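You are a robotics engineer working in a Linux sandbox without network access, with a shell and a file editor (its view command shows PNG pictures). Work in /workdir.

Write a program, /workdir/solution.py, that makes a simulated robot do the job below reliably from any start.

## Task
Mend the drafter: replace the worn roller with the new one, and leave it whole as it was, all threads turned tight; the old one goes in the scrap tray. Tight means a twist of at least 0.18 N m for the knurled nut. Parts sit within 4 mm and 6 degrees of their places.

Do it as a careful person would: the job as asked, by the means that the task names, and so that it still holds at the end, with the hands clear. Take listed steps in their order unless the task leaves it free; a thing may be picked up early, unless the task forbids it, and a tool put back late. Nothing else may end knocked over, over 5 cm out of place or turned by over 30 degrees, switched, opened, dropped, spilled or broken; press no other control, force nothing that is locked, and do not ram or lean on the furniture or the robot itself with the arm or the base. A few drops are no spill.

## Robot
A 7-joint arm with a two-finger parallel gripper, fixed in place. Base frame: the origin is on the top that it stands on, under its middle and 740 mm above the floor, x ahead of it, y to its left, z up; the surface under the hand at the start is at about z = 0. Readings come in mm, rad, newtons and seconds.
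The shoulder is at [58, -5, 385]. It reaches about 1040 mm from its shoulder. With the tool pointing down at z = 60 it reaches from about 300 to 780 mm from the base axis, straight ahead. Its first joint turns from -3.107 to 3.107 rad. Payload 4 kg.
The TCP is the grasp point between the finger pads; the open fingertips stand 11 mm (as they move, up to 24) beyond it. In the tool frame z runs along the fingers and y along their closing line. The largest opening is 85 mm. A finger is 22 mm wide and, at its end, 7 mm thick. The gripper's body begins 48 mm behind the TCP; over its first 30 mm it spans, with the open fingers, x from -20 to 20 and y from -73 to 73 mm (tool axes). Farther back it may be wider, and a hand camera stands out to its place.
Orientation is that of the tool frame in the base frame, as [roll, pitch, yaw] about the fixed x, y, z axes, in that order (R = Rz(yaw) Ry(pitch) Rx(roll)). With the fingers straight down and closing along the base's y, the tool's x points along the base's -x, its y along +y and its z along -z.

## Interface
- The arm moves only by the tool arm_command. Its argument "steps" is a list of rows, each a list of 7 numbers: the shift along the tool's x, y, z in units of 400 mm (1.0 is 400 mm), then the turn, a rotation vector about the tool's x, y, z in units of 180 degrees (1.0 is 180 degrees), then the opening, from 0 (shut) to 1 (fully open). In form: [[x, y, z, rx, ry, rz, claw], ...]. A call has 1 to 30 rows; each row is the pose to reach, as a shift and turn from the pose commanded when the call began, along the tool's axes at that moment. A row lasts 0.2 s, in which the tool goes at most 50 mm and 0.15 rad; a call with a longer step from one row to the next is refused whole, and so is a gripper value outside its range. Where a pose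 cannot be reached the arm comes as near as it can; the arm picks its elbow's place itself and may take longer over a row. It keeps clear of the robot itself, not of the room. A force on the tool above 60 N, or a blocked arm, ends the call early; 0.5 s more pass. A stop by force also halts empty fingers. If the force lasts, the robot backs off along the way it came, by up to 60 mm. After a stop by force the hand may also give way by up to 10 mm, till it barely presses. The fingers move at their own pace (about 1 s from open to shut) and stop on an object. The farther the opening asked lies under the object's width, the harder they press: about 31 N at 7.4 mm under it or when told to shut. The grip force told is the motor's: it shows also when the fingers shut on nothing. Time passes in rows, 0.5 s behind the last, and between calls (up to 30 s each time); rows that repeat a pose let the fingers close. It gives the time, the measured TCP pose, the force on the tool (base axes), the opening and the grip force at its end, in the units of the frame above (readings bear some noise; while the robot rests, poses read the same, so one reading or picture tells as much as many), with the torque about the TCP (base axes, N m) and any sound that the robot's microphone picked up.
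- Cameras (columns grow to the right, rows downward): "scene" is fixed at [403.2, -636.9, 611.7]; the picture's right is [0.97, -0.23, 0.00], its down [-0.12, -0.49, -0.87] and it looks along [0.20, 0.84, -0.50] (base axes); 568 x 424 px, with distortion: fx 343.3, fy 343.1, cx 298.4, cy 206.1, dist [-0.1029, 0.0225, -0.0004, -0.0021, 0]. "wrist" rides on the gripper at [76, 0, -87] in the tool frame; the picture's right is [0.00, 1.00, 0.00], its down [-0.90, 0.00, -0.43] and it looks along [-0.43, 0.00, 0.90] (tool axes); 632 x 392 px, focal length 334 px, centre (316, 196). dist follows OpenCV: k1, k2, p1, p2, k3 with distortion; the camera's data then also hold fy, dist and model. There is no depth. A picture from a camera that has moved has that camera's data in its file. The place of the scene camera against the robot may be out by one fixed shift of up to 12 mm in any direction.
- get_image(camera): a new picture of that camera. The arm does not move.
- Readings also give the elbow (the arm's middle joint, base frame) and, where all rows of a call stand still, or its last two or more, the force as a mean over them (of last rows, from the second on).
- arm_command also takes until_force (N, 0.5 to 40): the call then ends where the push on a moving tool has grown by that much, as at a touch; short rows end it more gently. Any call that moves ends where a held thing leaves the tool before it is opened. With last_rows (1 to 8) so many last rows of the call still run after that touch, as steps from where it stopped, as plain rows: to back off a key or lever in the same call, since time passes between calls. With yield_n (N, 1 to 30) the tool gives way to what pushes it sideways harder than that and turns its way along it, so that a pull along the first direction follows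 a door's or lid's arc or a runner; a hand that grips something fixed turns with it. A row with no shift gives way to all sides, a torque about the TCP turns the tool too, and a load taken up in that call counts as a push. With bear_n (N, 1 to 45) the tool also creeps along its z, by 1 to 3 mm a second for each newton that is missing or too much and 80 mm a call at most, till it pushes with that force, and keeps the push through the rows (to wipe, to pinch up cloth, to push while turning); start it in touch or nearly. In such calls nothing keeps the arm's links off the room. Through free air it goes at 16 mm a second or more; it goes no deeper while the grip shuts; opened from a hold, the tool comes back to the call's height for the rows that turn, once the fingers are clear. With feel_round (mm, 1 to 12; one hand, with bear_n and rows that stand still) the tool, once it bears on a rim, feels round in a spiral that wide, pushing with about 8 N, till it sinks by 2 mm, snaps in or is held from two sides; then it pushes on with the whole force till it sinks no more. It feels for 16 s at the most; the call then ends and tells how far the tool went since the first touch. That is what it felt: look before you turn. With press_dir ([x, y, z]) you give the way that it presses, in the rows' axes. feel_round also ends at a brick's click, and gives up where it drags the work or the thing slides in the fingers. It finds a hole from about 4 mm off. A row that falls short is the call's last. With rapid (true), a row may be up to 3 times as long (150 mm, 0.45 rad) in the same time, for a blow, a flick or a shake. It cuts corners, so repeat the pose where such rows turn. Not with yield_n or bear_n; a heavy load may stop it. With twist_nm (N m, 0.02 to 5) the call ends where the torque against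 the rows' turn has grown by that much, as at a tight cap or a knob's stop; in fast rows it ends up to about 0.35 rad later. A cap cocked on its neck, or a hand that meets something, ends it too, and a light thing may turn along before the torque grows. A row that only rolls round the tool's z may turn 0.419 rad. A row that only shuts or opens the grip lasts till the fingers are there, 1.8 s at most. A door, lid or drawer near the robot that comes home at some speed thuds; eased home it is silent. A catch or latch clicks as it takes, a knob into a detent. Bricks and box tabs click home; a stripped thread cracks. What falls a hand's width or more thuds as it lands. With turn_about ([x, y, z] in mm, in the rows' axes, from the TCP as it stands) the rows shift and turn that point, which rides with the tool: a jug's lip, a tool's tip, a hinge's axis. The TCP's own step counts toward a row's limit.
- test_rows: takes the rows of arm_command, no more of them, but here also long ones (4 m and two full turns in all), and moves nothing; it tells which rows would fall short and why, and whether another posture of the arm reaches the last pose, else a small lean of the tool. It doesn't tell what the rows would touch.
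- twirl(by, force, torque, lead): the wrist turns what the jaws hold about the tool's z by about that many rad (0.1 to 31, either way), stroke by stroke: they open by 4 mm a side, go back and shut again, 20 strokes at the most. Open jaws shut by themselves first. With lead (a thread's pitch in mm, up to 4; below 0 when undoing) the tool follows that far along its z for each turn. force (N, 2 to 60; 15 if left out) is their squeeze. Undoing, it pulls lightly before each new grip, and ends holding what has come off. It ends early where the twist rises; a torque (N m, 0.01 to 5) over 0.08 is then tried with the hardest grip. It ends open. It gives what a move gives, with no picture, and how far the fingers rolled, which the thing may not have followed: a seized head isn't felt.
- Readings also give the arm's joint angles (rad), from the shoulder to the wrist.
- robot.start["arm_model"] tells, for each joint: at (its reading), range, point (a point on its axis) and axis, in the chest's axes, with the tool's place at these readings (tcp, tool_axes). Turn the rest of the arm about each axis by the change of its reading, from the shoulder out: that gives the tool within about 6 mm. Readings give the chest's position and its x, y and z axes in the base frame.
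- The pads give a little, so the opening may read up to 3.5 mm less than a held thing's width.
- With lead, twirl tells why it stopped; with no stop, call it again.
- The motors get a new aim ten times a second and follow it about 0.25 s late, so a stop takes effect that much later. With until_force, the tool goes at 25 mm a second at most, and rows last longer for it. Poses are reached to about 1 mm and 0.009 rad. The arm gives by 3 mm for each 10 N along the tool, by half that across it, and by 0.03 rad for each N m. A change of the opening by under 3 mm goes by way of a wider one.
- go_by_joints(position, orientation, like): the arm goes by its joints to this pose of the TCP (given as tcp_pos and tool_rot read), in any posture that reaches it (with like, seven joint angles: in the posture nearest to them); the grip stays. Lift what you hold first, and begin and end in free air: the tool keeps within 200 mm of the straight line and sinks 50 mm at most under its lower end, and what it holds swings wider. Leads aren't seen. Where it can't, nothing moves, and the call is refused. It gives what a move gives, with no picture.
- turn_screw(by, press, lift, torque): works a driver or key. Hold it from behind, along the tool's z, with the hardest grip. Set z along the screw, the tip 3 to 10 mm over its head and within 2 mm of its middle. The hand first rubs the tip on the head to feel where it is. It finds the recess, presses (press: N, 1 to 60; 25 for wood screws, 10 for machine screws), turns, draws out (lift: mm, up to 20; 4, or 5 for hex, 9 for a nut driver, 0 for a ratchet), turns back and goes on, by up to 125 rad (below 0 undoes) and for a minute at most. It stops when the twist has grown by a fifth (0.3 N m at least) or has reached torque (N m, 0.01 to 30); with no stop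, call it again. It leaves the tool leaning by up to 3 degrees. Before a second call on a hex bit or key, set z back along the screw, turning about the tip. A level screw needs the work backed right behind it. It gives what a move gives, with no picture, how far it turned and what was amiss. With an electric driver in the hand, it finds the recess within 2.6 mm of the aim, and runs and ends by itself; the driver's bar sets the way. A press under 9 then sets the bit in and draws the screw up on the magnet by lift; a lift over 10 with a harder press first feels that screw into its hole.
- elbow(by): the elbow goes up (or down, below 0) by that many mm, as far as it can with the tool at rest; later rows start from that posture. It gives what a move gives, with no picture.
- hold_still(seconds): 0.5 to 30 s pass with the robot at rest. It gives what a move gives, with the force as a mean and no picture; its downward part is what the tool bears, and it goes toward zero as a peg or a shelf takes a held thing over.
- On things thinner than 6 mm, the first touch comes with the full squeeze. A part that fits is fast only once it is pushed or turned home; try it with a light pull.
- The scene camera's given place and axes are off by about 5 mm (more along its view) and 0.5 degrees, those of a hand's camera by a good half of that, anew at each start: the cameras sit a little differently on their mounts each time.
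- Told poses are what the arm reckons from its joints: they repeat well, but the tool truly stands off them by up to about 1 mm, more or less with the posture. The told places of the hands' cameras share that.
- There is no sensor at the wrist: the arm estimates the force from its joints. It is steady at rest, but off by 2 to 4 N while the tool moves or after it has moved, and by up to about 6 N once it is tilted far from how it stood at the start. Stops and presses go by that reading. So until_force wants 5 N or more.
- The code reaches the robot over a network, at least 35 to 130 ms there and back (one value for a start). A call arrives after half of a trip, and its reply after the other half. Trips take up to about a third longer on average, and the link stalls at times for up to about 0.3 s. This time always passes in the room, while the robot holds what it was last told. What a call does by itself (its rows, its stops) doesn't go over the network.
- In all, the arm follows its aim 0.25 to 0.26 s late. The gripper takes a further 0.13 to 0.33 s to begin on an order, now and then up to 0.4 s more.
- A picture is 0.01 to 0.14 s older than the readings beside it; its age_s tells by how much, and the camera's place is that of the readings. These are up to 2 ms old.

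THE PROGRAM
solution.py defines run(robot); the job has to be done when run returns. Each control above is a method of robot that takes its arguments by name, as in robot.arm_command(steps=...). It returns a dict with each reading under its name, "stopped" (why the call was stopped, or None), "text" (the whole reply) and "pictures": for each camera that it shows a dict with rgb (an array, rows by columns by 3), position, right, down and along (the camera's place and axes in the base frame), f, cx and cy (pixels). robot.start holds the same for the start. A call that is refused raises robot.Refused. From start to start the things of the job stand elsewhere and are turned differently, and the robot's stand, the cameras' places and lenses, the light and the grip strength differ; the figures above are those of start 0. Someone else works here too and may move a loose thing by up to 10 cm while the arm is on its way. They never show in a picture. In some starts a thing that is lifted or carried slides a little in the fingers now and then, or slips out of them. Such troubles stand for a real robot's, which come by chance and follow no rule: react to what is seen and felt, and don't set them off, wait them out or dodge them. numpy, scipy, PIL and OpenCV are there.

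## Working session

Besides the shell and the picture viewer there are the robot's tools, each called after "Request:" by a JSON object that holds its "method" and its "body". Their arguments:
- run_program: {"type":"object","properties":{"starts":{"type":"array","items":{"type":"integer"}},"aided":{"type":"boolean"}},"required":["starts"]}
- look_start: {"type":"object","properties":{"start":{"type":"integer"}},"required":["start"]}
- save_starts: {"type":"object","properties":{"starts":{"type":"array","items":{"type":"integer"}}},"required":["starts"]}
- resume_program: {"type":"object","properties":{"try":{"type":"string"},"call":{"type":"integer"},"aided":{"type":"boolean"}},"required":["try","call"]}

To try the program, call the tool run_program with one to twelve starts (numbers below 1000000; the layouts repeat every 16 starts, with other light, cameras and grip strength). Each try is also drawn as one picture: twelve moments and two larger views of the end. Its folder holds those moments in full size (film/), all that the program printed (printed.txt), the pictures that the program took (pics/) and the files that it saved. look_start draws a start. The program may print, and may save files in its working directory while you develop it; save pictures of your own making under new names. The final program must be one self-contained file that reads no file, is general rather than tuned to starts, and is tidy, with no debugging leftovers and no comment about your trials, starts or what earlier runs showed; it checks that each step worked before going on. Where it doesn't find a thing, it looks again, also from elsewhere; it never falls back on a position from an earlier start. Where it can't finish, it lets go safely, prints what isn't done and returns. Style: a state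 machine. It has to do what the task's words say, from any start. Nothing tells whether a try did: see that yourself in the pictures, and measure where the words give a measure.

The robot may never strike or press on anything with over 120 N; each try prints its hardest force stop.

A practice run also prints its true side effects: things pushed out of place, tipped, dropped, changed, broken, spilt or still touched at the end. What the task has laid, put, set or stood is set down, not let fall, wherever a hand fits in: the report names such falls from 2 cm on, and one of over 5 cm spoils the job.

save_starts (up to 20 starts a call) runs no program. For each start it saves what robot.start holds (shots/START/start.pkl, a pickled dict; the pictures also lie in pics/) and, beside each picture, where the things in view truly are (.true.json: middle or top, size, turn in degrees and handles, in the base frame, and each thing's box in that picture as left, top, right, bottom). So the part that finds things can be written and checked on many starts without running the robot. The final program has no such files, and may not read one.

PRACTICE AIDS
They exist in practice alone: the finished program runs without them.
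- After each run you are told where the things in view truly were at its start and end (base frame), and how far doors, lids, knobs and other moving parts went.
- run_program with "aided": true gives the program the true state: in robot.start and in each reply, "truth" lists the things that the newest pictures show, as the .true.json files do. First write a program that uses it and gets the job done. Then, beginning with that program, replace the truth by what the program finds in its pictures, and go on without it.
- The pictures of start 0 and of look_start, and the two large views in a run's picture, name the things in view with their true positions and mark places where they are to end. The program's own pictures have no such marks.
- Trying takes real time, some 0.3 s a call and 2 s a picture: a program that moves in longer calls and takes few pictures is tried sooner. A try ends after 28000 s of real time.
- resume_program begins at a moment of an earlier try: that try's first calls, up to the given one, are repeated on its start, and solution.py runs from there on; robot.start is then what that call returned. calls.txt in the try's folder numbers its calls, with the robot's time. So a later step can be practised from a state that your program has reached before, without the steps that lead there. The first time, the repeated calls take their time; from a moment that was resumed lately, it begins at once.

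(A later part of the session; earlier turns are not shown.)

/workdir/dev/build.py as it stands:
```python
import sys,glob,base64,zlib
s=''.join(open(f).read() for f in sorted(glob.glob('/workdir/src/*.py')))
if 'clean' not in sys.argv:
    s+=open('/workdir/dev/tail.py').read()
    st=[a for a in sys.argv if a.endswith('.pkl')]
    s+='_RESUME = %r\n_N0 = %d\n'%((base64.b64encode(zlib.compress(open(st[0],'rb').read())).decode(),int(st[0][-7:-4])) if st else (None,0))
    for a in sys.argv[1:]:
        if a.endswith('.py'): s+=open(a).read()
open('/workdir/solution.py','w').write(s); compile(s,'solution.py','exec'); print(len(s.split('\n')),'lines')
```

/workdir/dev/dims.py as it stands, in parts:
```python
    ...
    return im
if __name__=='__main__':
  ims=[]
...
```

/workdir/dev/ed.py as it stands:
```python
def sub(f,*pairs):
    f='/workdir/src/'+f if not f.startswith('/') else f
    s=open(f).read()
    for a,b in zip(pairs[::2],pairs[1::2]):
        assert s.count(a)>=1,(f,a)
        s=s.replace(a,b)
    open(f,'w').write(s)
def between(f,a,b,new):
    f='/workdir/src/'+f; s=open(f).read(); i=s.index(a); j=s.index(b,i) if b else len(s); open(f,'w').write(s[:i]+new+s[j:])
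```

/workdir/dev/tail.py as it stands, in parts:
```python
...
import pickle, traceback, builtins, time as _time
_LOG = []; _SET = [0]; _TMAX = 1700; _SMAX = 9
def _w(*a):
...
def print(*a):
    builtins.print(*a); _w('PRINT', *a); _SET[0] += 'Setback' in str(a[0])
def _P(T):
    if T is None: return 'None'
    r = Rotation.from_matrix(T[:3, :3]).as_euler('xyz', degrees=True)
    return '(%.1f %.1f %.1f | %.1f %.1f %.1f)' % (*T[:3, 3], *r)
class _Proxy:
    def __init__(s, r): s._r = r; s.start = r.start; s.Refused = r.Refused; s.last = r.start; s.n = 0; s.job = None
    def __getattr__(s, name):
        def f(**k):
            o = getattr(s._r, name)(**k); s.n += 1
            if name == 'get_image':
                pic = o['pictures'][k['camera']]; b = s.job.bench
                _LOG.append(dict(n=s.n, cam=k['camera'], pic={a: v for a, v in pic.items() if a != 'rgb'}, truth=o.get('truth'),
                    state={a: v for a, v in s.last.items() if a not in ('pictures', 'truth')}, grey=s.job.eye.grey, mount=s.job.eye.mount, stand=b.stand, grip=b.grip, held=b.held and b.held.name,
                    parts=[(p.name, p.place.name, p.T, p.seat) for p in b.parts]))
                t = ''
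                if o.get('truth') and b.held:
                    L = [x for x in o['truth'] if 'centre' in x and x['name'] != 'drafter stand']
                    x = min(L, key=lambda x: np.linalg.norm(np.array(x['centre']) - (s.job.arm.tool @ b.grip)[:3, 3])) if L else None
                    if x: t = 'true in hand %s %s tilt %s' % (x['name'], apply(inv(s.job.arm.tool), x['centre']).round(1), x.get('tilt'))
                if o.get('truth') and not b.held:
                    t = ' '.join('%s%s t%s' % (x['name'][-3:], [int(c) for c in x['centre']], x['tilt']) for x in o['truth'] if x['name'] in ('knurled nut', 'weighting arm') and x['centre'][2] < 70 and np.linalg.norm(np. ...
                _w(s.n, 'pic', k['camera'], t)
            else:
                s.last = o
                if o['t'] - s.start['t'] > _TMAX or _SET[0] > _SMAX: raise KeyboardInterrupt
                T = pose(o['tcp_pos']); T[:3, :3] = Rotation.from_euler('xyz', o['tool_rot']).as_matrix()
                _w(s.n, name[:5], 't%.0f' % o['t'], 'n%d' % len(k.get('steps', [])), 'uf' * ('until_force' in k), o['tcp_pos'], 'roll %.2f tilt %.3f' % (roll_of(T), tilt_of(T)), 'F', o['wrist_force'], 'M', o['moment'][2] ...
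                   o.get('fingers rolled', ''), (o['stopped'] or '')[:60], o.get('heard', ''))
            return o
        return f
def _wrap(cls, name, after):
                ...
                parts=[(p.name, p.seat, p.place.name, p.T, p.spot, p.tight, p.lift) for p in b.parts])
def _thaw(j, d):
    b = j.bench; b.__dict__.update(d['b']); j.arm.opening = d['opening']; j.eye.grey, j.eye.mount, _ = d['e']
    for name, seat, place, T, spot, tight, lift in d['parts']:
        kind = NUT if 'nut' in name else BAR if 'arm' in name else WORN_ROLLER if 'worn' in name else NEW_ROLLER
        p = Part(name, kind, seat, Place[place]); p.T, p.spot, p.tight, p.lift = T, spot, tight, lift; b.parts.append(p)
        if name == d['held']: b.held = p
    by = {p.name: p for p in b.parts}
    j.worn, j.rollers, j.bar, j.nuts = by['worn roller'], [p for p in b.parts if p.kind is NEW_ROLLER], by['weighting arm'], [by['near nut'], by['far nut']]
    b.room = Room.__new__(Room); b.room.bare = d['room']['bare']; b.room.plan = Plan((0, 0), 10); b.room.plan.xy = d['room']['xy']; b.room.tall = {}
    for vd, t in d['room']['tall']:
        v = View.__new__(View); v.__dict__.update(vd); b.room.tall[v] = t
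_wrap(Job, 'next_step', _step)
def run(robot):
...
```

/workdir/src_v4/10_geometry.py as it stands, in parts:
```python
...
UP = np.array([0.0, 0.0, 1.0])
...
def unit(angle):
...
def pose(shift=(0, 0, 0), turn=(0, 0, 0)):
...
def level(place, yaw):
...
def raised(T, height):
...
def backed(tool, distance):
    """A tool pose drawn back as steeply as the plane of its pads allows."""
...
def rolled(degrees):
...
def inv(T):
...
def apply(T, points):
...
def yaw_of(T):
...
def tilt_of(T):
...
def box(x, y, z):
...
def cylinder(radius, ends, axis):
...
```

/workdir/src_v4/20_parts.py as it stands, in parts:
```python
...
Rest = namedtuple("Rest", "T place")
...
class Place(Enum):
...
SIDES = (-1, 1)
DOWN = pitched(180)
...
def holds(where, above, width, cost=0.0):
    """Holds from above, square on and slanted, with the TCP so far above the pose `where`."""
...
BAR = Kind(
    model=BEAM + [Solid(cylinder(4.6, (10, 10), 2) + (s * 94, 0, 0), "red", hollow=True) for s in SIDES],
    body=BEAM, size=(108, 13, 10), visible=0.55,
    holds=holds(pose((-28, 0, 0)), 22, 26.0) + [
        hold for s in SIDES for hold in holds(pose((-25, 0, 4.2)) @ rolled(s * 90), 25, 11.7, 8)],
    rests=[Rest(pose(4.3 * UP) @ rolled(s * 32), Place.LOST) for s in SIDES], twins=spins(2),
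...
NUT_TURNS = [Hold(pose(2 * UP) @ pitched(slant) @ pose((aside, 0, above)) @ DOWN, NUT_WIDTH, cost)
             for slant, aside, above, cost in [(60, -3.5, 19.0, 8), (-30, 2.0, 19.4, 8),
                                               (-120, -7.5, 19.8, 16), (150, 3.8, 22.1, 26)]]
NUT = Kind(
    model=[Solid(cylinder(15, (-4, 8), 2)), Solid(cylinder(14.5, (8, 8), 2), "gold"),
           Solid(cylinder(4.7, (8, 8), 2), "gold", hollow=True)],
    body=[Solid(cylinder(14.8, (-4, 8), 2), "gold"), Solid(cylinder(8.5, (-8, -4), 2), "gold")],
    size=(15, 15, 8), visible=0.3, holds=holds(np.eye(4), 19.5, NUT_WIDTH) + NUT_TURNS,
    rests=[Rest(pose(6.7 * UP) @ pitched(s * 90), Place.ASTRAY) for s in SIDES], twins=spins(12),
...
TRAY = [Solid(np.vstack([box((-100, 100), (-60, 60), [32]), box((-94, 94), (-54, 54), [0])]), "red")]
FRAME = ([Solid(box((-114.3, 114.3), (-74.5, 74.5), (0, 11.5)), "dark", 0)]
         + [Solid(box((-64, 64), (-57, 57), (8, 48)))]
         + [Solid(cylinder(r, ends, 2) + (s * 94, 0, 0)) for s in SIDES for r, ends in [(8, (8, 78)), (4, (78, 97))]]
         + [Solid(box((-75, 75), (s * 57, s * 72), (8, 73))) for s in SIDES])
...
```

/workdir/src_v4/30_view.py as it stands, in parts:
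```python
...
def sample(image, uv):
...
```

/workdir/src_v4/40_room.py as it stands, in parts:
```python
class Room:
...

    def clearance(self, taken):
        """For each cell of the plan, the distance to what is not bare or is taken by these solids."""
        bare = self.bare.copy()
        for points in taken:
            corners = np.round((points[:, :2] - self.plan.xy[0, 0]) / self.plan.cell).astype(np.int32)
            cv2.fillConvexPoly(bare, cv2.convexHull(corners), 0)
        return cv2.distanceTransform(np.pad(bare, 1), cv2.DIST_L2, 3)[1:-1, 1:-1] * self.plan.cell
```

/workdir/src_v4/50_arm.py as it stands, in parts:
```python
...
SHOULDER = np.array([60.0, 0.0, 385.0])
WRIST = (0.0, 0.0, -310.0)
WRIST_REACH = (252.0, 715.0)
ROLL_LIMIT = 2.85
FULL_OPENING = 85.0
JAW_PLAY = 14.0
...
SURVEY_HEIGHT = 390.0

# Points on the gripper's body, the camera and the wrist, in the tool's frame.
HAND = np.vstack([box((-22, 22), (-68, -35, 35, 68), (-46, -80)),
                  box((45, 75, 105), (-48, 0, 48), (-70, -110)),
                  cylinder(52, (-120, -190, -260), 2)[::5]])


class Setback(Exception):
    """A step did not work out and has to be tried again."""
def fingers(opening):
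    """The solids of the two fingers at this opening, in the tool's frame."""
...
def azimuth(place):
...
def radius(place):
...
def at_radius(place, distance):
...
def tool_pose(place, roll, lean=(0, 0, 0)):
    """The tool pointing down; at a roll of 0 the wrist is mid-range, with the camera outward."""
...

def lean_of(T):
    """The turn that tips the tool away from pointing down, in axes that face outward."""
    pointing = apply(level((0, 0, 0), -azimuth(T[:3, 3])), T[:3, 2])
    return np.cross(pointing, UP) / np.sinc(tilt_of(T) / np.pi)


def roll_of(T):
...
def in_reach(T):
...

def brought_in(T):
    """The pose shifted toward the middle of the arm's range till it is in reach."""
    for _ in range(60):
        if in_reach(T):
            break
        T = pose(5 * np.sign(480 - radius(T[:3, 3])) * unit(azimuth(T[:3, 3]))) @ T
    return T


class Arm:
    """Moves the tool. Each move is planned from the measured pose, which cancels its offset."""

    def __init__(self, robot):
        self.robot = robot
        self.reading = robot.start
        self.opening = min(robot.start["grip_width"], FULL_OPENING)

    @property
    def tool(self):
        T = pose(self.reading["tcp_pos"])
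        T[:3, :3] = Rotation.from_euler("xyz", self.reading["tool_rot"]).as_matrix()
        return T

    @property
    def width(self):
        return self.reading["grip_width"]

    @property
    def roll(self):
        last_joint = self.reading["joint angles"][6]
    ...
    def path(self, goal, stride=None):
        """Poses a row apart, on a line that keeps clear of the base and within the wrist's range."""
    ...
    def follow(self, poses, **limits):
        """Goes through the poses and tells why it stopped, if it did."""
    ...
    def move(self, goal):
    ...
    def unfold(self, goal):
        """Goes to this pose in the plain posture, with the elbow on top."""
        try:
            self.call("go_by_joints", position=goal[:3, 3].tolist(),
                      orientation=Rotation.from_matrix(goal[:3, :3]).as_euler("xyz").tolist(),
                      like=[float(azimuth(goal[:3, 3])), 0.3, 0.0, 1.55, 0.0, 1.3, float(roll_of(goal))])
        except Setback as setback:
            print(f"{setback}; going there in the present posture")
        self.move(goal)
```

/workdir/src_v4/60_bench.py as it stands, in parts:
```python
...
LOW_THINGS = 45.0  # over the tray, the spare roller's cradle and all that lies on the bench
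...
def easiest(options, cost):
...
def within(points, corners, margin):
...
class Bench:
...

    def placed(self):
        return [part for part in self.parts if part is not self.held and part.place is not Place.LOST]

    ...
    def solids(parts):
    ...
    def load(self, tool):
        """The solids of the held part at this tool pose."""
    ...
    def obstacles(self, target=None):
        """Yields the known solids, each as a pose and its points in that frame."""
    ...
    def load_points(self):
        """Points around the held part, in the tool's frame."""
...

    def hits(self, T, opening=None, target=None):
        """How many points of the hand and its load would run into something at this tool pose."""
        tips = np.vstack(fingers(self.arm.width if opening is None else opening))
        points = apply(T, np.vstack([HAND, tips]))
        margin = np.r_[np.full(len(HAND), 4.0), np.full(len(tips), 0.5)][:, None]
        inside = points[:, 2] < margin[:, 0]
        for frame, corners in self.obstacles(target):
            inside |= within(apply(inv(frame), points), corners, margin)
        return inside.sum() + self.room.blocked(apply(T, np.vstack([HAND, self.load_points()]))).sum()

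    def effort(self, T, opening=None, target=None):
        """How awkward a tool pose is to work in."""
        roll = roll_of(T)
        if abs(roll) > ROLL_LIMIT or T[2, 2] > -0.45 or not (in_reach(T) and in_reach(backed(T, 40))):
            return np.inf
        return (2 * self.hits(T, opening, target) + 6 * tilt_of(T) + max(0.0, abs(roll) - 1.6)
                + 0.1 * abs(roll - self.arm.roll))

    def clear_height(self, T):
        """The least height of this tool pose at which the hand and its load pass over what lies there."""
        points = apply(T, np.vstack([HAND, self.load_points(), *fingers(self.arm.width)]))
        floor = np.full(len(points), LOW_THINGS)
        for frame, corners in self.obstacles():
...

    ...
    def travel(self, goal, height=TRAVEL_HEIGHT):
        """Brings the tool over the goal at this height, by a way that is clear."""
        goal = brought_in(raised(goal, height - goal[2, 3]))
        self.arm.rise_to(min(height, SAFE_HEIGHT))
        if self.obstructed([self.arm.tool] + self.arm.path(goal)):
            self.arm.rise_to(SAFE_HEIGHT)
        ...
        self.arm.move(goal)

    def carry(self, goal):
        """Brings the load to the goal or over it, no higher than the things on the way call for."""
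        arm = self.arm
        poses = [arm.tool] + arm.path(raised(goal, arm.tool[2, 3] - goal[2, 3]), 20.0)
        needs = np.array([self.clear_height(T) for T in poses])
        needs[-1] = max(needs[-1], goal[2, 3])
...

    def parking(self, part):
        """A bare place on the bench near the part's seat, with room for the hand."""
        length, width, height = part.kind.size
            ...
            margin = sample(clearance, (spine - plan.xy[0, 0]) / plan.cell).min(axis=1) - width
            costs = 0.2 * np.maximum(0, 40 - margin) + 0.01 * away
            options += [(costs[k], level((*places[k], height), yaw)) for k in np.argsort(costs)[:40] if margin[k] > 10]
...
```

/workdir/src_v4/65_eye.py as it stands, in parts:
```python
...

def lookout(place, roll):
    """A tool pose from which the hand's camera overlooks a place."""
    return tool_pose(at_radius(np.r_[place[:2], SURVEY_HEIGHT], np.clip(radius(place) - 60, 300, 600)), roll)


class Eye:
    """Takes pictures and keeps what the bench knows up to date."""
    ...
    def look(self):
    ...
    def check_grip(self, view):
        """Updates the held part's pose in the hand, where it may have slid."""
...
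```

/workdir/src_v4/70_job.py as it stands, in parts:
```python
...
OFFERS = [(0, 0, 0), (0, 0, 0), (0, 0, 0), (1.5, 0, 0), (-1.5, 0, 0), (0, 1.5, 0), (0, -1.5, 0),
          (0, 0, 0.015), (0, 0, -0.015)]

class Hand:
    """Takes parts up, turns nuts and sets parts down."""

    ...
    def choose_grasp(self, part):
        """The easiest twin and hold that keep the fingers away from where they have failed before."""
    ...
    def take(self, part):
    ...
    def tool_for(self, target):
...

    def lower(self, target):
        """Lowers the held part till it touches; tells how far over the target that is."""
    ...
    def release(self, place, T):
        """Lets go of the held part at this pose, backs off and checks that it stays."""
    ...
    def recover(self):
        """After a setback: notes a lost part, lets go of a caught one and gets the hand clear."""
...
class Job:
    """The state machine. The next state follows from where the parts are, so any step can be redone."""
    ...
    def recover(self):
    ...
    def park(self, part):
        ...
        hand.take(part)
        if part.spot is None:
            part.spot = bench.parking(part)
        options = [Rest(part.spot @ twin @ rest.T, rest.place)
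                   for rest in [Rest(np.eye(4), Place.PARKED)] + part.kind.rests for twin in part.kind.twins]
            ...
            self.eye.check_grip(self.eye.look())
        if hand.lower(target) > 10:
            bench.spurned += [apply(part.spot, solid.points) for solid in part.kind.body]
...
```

```bash
cd /workdir; python3 - <<'E'
import sys; sys.path.insert(0,'dev')
from ed import *
sub('50_arm.py',
'''WRIST_REACH = (252.0, 715.0)
''','''WRIST_REACH = (252.0, 715.0)
UPPER_ARM, FOREARM = 420.8, 314.3
''',
'''# Points on the gripper's body, the camera and the wrist, in the tool's frame.
HAND = np.vstack([box((-22, 22), (-68, -35, 35, 68), (-46, -80)),
                  box((45, 75, 105), (-48, 0, 48), (-70, -110)),
                  cylinder(52, (-120, -190, -260), 2)[::5]])
''','''# Points on the gripper's body, the camera and the wrist, in the tool's frame.
HAND = np.vstack([box((-22, 22), (-68, -35, 35, 68), (-46, -80)),
                  box((45, 75, 105), (-48, -24, 0, 24, 48), (-70, -110)),
                  cylinder(54, np.arange(-115, -345, -25), 2)[::3]])
''',
'''def brought_in(T):''','''def wrist_bend(T):
    """The sine of the tool's angle to the forearm. Where it nears 0, the wrist may flip over."""
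    reach = apply(T, WRIST) - SHOULDER
    span = np.linalg.norm(reach)
    pitch = np.arcsin(reach[2] / span) - np.arccos((FOREARM ** 2 + span ** 2 - UPPER_ARM ** 2) / (2 * FOREARM * span))
    return T[:3, 2] @ (np.sin(pitch) * unit(azimuth(reach + SHOULDER)) - np.cos(pitch) * UP)


def brought_in(T):''',
'''            print(f"{setback}; going there in the present posture")
        self.move(goal)
''','''            print(f"{setback}; going there in the present posture")
        self.move(goal)

    def untwist(self):
        """If the wrist has flipped over, which hinders its roll, rights it high over the bench."""
        swivel, bend = self.reading["joint angles"][4:6]
        if abs(swivel) > 2.2 or bend < -0.5:
            high = raised(self.tool, SURVEY_HEIGHT - self.tool[2, 3])
            self.follow(self.path(brought_in(high)))
            self.unfold(lookout(high[:3, 3], 0.0))
''',
'''def lean_of(T):''','''def lookout(place, roll):
    """A tool pose from which the hand's camera overlooks a place."""
    return tool_pose(at_radius(np.r_[place[:2], SURVEY_HEIGHT], np.clip(radius(place) - 60, 300, 600)), roll)


def lean_of(T):''')
sub('65_eye.py','''def lookout(place, roll):
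    """A tool pose from which the hand's camera overlooks a place."""
    return tool_pose(at_radius(np.r_[place[:2], SURVEY_HEIGHT], np.clip(radius(place) - 60, 300, 600)), roll)


class Eye''','class Eye')
sub('40_room.py','''    def clearance(self, taken):''','''    def cluttered(self, points):
        """Which points are not over the bare bench top."""
        return sample(self.bare, (points[:, :2] - self.plan.xy[0, 0]) / self.plan.cell) == 0

    def clearance(self, taken):''')
between('60_bench.py','    def hits(self','    def clear_height','''    def hits(self, T, opening=None, target=None):
        """How many points of the hand and its load would run into something at this tool pose."""
        hand = apply(T, HAND)
        tips = apply(T, np.vstack(fingers(self.arm.width if opening is None else opening)))
        body_hits = (hand[:, 2] < 4) | ((hand[:, 2] < LOW_THINGS) & self.room.cluttered(hand))
        tip_hits = tips[:, 2] < -1
        for frame, corners in self.obstacles(target):
            body_hits |= within(apply(inv(frame), hand), corners, 7)
            tip_hits |= within(apply(inv(frame), tips), corners, 0.5)
        blocked = self.room.blocked(np.vstack([hand, apply(T, self.load_points())]))
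        return body_hits.sum() + tip_hits.sum() + blocked.sum()

    def effort(self, T, opening=None, target=None):
        """How awkward a tool pose is to work in."""
        roll = roll_of(T)
        if abs(roll) > ROLL_LIMIT or T[2, 2] > -0.45 or not (in_reach(T) and in_reach(backed(T, 40))):
            return np.inf
        return (3 * self.hits(T, opening, target) + tilt_of(T) * (6 + 60 * max(0.0, 0.55 - wrist_bend(T)))
                + max(0.0, abs(roll) - 1.6) + 0.1 * abs(roll - self.arm.roll))

''')
sub('60_bench.py','''        goal = brought_in(raised(goal, height - goal[2, 3]))
''','''        goal = brought_in(raised(goal, height - goal[2, 3]))
        self.arm.untwist()
''','''        arm = self.arm
        poses = [arm.tool] + arm.path(raised(goal''','''        arm = self.arm
        arm.untwist()
        poses = [arm.tool] + arm.path(raised(goal''',
'''    def parking(self, part):
        """A bare place on the bench near the part's seat, with room for the hand."""''',
'''    def parking(self, part, room=40):
        """A bare place on the bench near the part's seat, if possible with so much room around it."""''',
'np.maximum(0, 40 - margin)','np.maximum(0, room - margin)')
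sub('20_parts.py','(-120, -7.5, 19.8, 16), (150, 3.8, 22.1, 26)]]','(-120, -7.5, 19.8, 16), (150, 3.8, 22.1, 20)]]')
between('70_job.py','''        if part.spot is None:
            part.spot = bench.parking(part)
        options''','''        if hand.lower(target) > 10''','''        upright = bench.grip[2, 2] < -0.88
        if part.spot is None or not upright:
            part.spot = bench.parking(part, 40 if upright else 120)
        target, place = hand.choose_rest(part)
        bench.carry(hand.tool_for(target))
        if upright:
            self.eye.check_grip(self.eye.look())
''')
sub('70_job.py','''    def lower(self, target):''','''    def choose_rest(self, part):
        """The easiest way to lay the held part on its spot, counting the next grasp if it needs one."""
        kind = part.kind

        def cost(rest):
            total = self.effort(rest.T)
            if total < np.inf and rest.place is not Place.PARKED:
                total += 10 + min(hold.cost + self.bench.effort(rest.T @ spin @ hold.tool, hold.width + JAW_PLAY, part)
                                  for spin in spins(2) for hold in kind.holds)
            return total

        rests = [Rest(np.eye(4), Place.PARKED)] + kind.rests
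        return easiest([Rest(part.spot @ twin @ T, place) for T, place in rests for twin in kind.twins], cost)

    def lower(self, target):''','''          (0, 0, 0.015), (0, 0, -0.015)]

class''','''          (0, 0, 0.015), (0, 0, -0.015)]


class''')
E
cat > dev/t_rest.py <<'E'
from lib import *
import types,sys
src=open('/workdir/dev/tail.py').read()
exec(src[src.index('def _P(T)'):src.index('class _Proxy')]); exec(src[src.index('def _thaw'):src.index("_wrap(Job, 'next_step'")])
class R:
    Refused=Exception
    def __init__(s,st): s.start=st
def job(run,k):
    F=sorted(glob.glob(f'/workdir/runs/{run}/state_*.pkl')); d=pickle.load(open(F[k],'rb')); n=int(F[k][-7:-4])
    e=[e for e in load(run+'/') if e['n']<=n and e['cam']=='wrist'][-1]
    j=Job(R(e['state'])); _thaw(j,d); return j
if __name__=='__main__':
  for run in ['018_start%d'%s for s in (13,28,57,58,59,60,61,62,63,68,8)]:
    j=job(run,3); b,h=j.bench,j.hand; nut=j.nuts[0]; t0=time.time()
    nut.T=nut.T@DOWN; nut.T[2,3]=8; nut.place=Place.ASTRAY; out=[]
    for step in range(3):
        tw,hold=h.choose_grasp(nut); T=nut.T@tw@hold.tool; h.tried.clear()
        out.append('pick t%.2f b%.2f h%d c%d'%(tilt_of(T),wrist_bend(T),b.hits(T,43.4,nut),hold.cost))
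        b.held,b.grip,b.grip_width=nut,inv(hold.tool),hold.width
        nut.spot=b.parking(nut,120); T,place=h.choose_rest(nut); G=h.tool_for(T)
        out.append('put t%.2f b%.2f h%d @%.0f,%.0f'%(tilt_of(G),wrist_bend(G),b.hits(G,43.4),*T[:2,3]))
        b.held=None; nut.T=T; nut.place=place
        if place is Place.PARKED: break
    print(run,' | '.join(out),'%.1fs'%(time.time()-t0))
E
cd dev; python3 t_rest.py 2>&1 | tail -20
```

```text
018_start13 pick t0.52 b0.19 h2 c20 | put t1.05 b0.37 h6 @428,112 | pick t0.52 b0.12 h2 c16 | put t0.52 b0.87 h3 @428,112 | pick t0.52 b0.87 h3 c16 | put t0.52 b0.87 h3 @428,112 1.3s
018_start28 pick t0.52 b0.75 h0 c20 | put t1.05 b0.88 h1 @195,405 | pick t0.52 b0.81 h1 c16 | put t0.52 b0.81 h1 @195,405 | pick t0.52 b0.81 h1 c16 | put t0.52 b0.81 h1 @195,405 1.3s
018_start57 pick t0.52 b0.84 h4 c20 | put t1.05 b0.32 h17 @645,246 | pick t0.52 b0.50 h7 c16 | put t0.52 b0.83 h1 @645,246 | pick t0.52 b0.83 h1 c16 | put t0.52 b0.83 h1 @645,246 1.2s
018_start58 pick t1.05 b0.66 h3 c16 | put t0.52 b0.65 h0 @-15,-299 | pick t0.52 b0.65 h0 c16 | put t0.52 b0.65 h0 @-15,-299 | pick t0.52 b0.65 h0 c16 | put t0.52 b0.65 h0 @-15,-299 1.2s
018_start59 pick t0.52 b0.85 h3 c20 | put t1.05 b0.99 h1 @347,-54 | pick t0.52 b0.72 h1 c16 | put t0.52 b0.64 h0 @347,-54 | pick t0.52 b0.64 h0 c16 | put t0.52 b0.64 h0 @347,-54 1.2s
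018_start60 pick t1.05 b0.88 h0 c16 | put t0.52 b0.74 h0 @351,-53 | pick t0.52 b0.74 h0 c16 | put t0.52 b0.74 h0 @351,-53 | pick t0.52 b0.74 h0 c16 | put t0.52 b0.74 h0 @351,-53 1.1s
018_start61 pick t0.52 b0.19 h2 c20 | put t1.05 b0.37 h5 @431,112 | pick t0.52 b0.13 h2 c16 | put t0.52 b0.88 h3 @431,112 | pick t0.52 b0.88 h3 c16 | put t0.52 b0.88 h3 @431,112 1.3s
018_start62 pick t0.52 b0.72 h4 c20 | put t1.05 b0.58 h6 @687,-55 | pick t0.52 b0.80 h5 c8 | put t1.05 b0.58 h6 @687,-55 0.7s
018_start63 pick t0.52 b0.94 h2 c20 | put t1.05 b0.96 h4 @364,-21 | pick t0.52 b0.70 h0 c16 | put t0.52 b0.76 h0 @364,-21 | pick t0.52 b0.76 h0 c16 | put t0.52 b0.76 h0 @364,-21 1.3s
018_start68 pick t0.52 b0.81 h0 c20 | put t1.05 b0.97 h3 @384,-15 | pick t0.52 b0.76 h2 c16 | put t0.52 b0.80 h0 @384,-15 | pick t0.52 b0.80 h0 c16 | put t0.52 b0.80 h0 @384,-15 1.2s
018_start8 pick t0.52 b0.72 h1 c20 | put t1.05 b0.76 h7 @-50,452 | pick t0.52 b0.32 h3 c8 | put t1.05 b0.75 h7 @-50,452 0.9s
```

```bash
cd /workdir; python3 - <<'E'
import sys; sys.path.insert(0,'dev')
from ed import *
between('60_bench.py','    def parking(self',None,'''    def bare_places(self, part, spacing):
        """Poses so far apart in which the part has room on the bench, as (cost, pose), best first."""
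        length, width, height = part.kind.size
        taken = self.solids([other for other in self.placed() if other is not part]) + self.spurned
        taken += [apply(self.stand, FRAME[0].points), apply(self.tray, TRAY[0].points)]
        taken += [apply(other.spot, solid.points) for other in self.parts for solid in other.kind.body
                  if other is not part and other.spot is not None]
        clearance, plan = self.room.clearance(taken), self.room.plan
        step = int(spacing / plan.cell)
        places = plan.xy[::step, ::step].reshape(-1, 2)
        places = places[np.abs(radius(places.T) - 485) < 195]
        away = np.linalg.norm(places - part.T[:2, 3], axis=1)
        options = []
        for yaw in np.arange(0, np.pi, np.pi / 18 if length > width else np.pi):
            spine = places[:, None] + np.outer(np.linspace(-1, 1, 13) * (length - width), unit(yaw)[:2])
            margin = sample(clearance, (spine - plan.xy[0, 0]) / plan.cell).min(axis=1) - width
            costs = 0.2 * np.maximum(0, 40 - margin) + 0.01 * away
            options += [(costs[k], level((*places[k], height), yaw))
                        for k in np.argsort(costs)[:80] if margin[k] > 10]
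        return sorted(options, key=lambda option: option[0])[:80]

    def parking(self, part):
        """A bare place on the bench near the part, with room for the hand."""
        hold = part.kind.holds[0]
        tools = [spin @ hold.tool for spin in spins(4 if part.kind is NUT else 2)]
        return easiest(self.bare_places(part, 12), lambda option: option[0] + min(
            self.effort(option[1] @ T, hold.width + JAW_PLAY, part) for T in tools))[1]
''')
sub('60_bench.py','''        roll = roll_of(T)
        if abs(roll) > ROLL_LIMIT or T[2, 2] > -0.45 or not (in_reach(T) and in_reach(backed(T, 40))):
            return np.inf
''','''        if T[2, 2] > -0.45 or not (in_reach(T) and in_reach(backed(T, 40))):
            return np.inf
        roll = roll_of(T)
        if abs(roll) > ROLL_LIMIT:
            return np.inf
''','''    def placed(self):''','''    @property
    def held_upright(self):
        return self.grip[2, 2] < -0.88

    def placed(self):''')
sub('20_parts.py','(-120, -7.5, 19.8, 16), (150, 3.8, 22.1, 20)]]','(-120, -7.5, 19.8, 36), (150, 3.8, 22.1, 40)]]')
between('70_job.py','    def choose_rest(self','    def lower(self','''    def choose_rest(self, part):
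        """The easiest spot and way to lay the held part down, counting the next grasp if it needs one."""
        bench, kind = self.bench, part.kind
        if not bench.held_upright:
            spots = bench.bare_places(part, 48)
        else:
            spots = [(0.0, bench.parking(part) if part.spot is None else part.spot)]
        rests = [Rest(np.eye(4), Place.PARKED)] + kind.rests
        grasps = [hold._replace(tool=spin @ hold.tool) for spin in spins(2) for hold in kind.holds]

        def cost(option):
            total, _, (T, place) = option
            total += self.effort(T)
            if total < np.inf and place is not Place.PARKED:
                total += 10 + min(hold.cost + bench.effort(T @ hold.tool, hold.width + JAW_PLAY, part)
                                  for hold in grasps)
            return total

        return easiest([(cramp, spot, Rest(spot @ twin @ T, place))
                        for cramp, spot in spots for T, place in rests for twin in kind.twins], cost)[1:]

''')
between('70_job.py','''        upright = bench.grip''','''        if hand.lower(target) > 10''','''        part.spot, (target, place) = hand.choose_rest(part)
        bench.carry(hand.tool_for(target))
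        if bench.held_upright:
            self.eye.check_grip(self.eye.look())
''')
sub('/workdir/dev/t_rest.py',"nut.spot=b.parking(nut,120); T,place=h.choose_rest(nut)","nut.spot,(T,place)=h.choose_rest(nut)")
E
cd dev; python3 t_rest.py 2>&1 | tail -20
```

```text
018_start13 pick t0.52 b0.19 h2 c40 | put t1.05 b0.67 h1 @428,-32 | pick t0.52 b0.28 h2 c8 | put t1.05 b0.57 h1 @332,-176 2.4s
018_start28 pick t0.52 b0.75 h0 c40 | put t1.05 b0.50 h2 @291,285 | pick t0.52 b0.45 h3 c8 | put t1.05 b0.67 h0 @243,381 3.8s
018_start57 pick t0.52 b0.84 h4 c40 | put t1.05 b0.43 h0 @381,78 | pick t0.52 b0.44 h1 c8 | put t1.05 b0.83 h1 @381,30 2.9s
018_start58 pick t1.05 b0.66 h3 c36 | put t0.52 b0.38 h1 @57,-395 | pick t1.05 b0.63 h0 c8 | put t0.52 b0.65 h0 @9,-299 2.9s
018_start59 pick t0.52 b0.85 h3 c40 | put t1.05 b0.63 h0 @383,-6 | pick t0.52 b0.25 h0 c8 | put t1.05 b0.70 h0 @335,-102 2.9s
018_start60 pick t1.05 b0.88 h0 c36 | put t0.52 b0.26 h3 @387,-5 | pick t1.05 b0.62 h0 c8 | put t0.52 b0.80 h0 @387,-53 4.5s
018_start61 pick t0.52 b0.19 h2 c40 | put t1.05 b0.75 h3 @431,-80 | pick t0.52 b0.19 h0 c8 | put t1.05 b0.91 h2 @431,-80 3.2s
018_start62 pick t0.52 b0.72 h4 c40 | put t1.05 b0.50 h0 @675,-127 | pick t0.52 b0.85 h5 c8 | put t1.05 b0.50 h0 @675,-127 3.4s
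018_start63 pick t0.52 b0.94 h2 c40 | put t1.05 b0.38 h0 @436,111 | pick t0.52 b0.57 h2 c8 | put t1.05 b0.96 h0 @388,15 4.1s
018_start68 pick t0.52 b0.81 h0 c40 | put t1.05 b0.37 h0 @396,105 | pick t0.52 b0.51 h1 c8 | put t1.05 b0.97 h0 @396,9 4.2s
018_start8 pick t0.52 b0.72 h1 c40 | put t1.05 b0.57 h4 @442,524 | pick t0.52 b0.84 h0 c8 | put t1.05 b0.68 h0 @10,476 3.0s
```

```bash
cd /workdir; python3 - <<'E'
import sys; sys.path.insert(0,'dev')
from ed import *
sub('70_job.py','''        if not bench.held_upright:
            spots = bench.bare_places(part, 48)
        else:
            spots = [(0.0, bench.parking(part) if part.spot is None else part.spot)]
''','''        spots = [(0.0, bench.parking(part) if part.spot is None else part.spot)]
        if not bench.held_upright:
            spots += bench.bare_places(part, 48)
''')
E
cat > dev/x_flip.py <<'E'

_old_park = Job.park; _done = set()
def _turn(job, part, holds_, rests, nxt=None, drop=None):
    hand, bench, arm = job.hand, job.bench, job.arm
    kind = part.kind; part.kind = kind._replace(holds=holds_); part.place = Place.ASTRAY
    try: hand.take(part)
    finally: part.kind = kind
    def cost(o):
        c = o[0] + hand.effort(o[1])
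        if nxt and c < np.inf: c += min(bench.effort(o[1] @ s @ h.tool, h.width + JAW_PLAY, part) for s in spins(2) for h in nxt)
        return c
    _, target, r = easiest([(c, spot @ tw @ r, r) for c, spot in bench.bare_places(part, 48) + [(0, part.spot)] for r in rests for tw in kind.twins], cost)
    bench.carry(hand.tool_for(target))
    if drop:
        target = raised(target, 55) @ rolled(np.sign(r[2, 1]) * drop)
        arm.move(hand.tool_for(target)); hand.release(Place.LOST, target); return
    if hand.lower(target) > 10: raise Setback('high')
    hand.release(Place.ASTRAY, target)
def _park(self, part):
    _old_park(self, part)
    if part.place is Place.PARKED and part.name in ('near nut', 'weighting arm') and part.name not in _done:
        _done.add(part.name); _w('INJECT', part.name)
        try:
            if part.kind is NUT:
                _turn(self, part, NUT_TURNS[:2], [r.T for r in NUT.rests], NUT_TURNS[2:])
                _turn(self, part, NUT_TURNS[2:], [DOWN])
            else:
                _turn(self, part, BAR.holds[:1], [pose(4.6 * UP) @ rolled(s * 58) for s in SIDES], None, 24)
        except Setback as e:
            print('injection:', e); self.recover()
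        if not self.bench.held: part.place = Place.LOST
        _w('INJECTED'); self.tries.clear()
Job.park = _park
E
cat > dev/t_rest2.py <<'E'
from t_rest import *
for run in ['018_start%d'%s for s in (13,57,58,59,60,61,62,63,68,8)]:
    j=job(run,6); b,h=j.bench,j.hand; p=j.bar; t0=time.time()
    p.T=level((*p.spot[:2,3],13),yaw_of(p.spot))@rolled(90); p.place=Place.ASTRAY; out=[]
    tw,hold=h.choose_grasp(p); T=p.T@tw@hold.tool; h.tried.clear()
    out.append('pick t%.2f b%.2f h%d c%d'%(tilt_of(T),wrist_bend(T),b.hits(T,hold.width+14,p),hold.cost))
    b.held,b.grip,b.grip_width=p,inv(hold.tool),hold.width
    p.spot,(T,place)=h.choose_rest(p); G=h.tool_for(T)
    out.append('put t%.2f b%.2f h%d @%.0f,%.0f %s'%(tilt_of(G),wrist_bend(G),b.hits(G,hold.width+14),*T[:2,3],place.name))
    print(run,' | '.join(out),'%.1fs'%(time.time()-t0))
E
cd dev; python3 t_rest2.py 2>&1 | tail -20
```

```text
018_start13 pick t0.00 b0.76 h0 c8 | put t1.01 b0.52 h9 @716,-176 LOST 0.5s
018_start57 pick t0.00 b0.13 h0 c8 | put t1.01 b0.59 h7 @669,-66 LOST 1.9s
018_start58 pick t0.00 b0.65 h0 c8 | put t1.01 b0.60 h10 @9,-299 LOST 1.5s
018_start59 pick t0.00 b0.25 h0 c8 | put t1.01 b0.50 h4 @383,-6 LOST 3.9s
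018_start60 pick t0.00 b0.51 h0 c8 | put t1.01 b0.85 h5 @435,-53 LOST 2.5s
018_start61 pick t0.00 b0.77 h0 c8 | put t1.01 b0.54 h10 @335,-128 LOST 0.8s
018_start62 pick t0.00 b0.41 h0 c8 | put t1.01 b0.58 h9 @675,-79 LOST 2.1s
018_start63 pick t0.00 b0.48 h0 c8 | put t1.01 b0.84 h4 @388,15 LOST 3.2s
018_start68 pick t0.00 b0.55 h0 c8 | put t1.01 b0.64 h7 @396,-39 LOST 2.7s
018_start8 pick t0.00 b0.77 h0 c8 | put t1.01 b0.31 h9 @-86,428 LOST 0.8s
```

```bash
cd /workdir; sed -i 's/_TMAX = 1700/_TMAX = 1900/' dev/tail.py; python3 dev/build.py dev/x_flip.py; python3 -c "import solution"
```

```text
1773 lines
```

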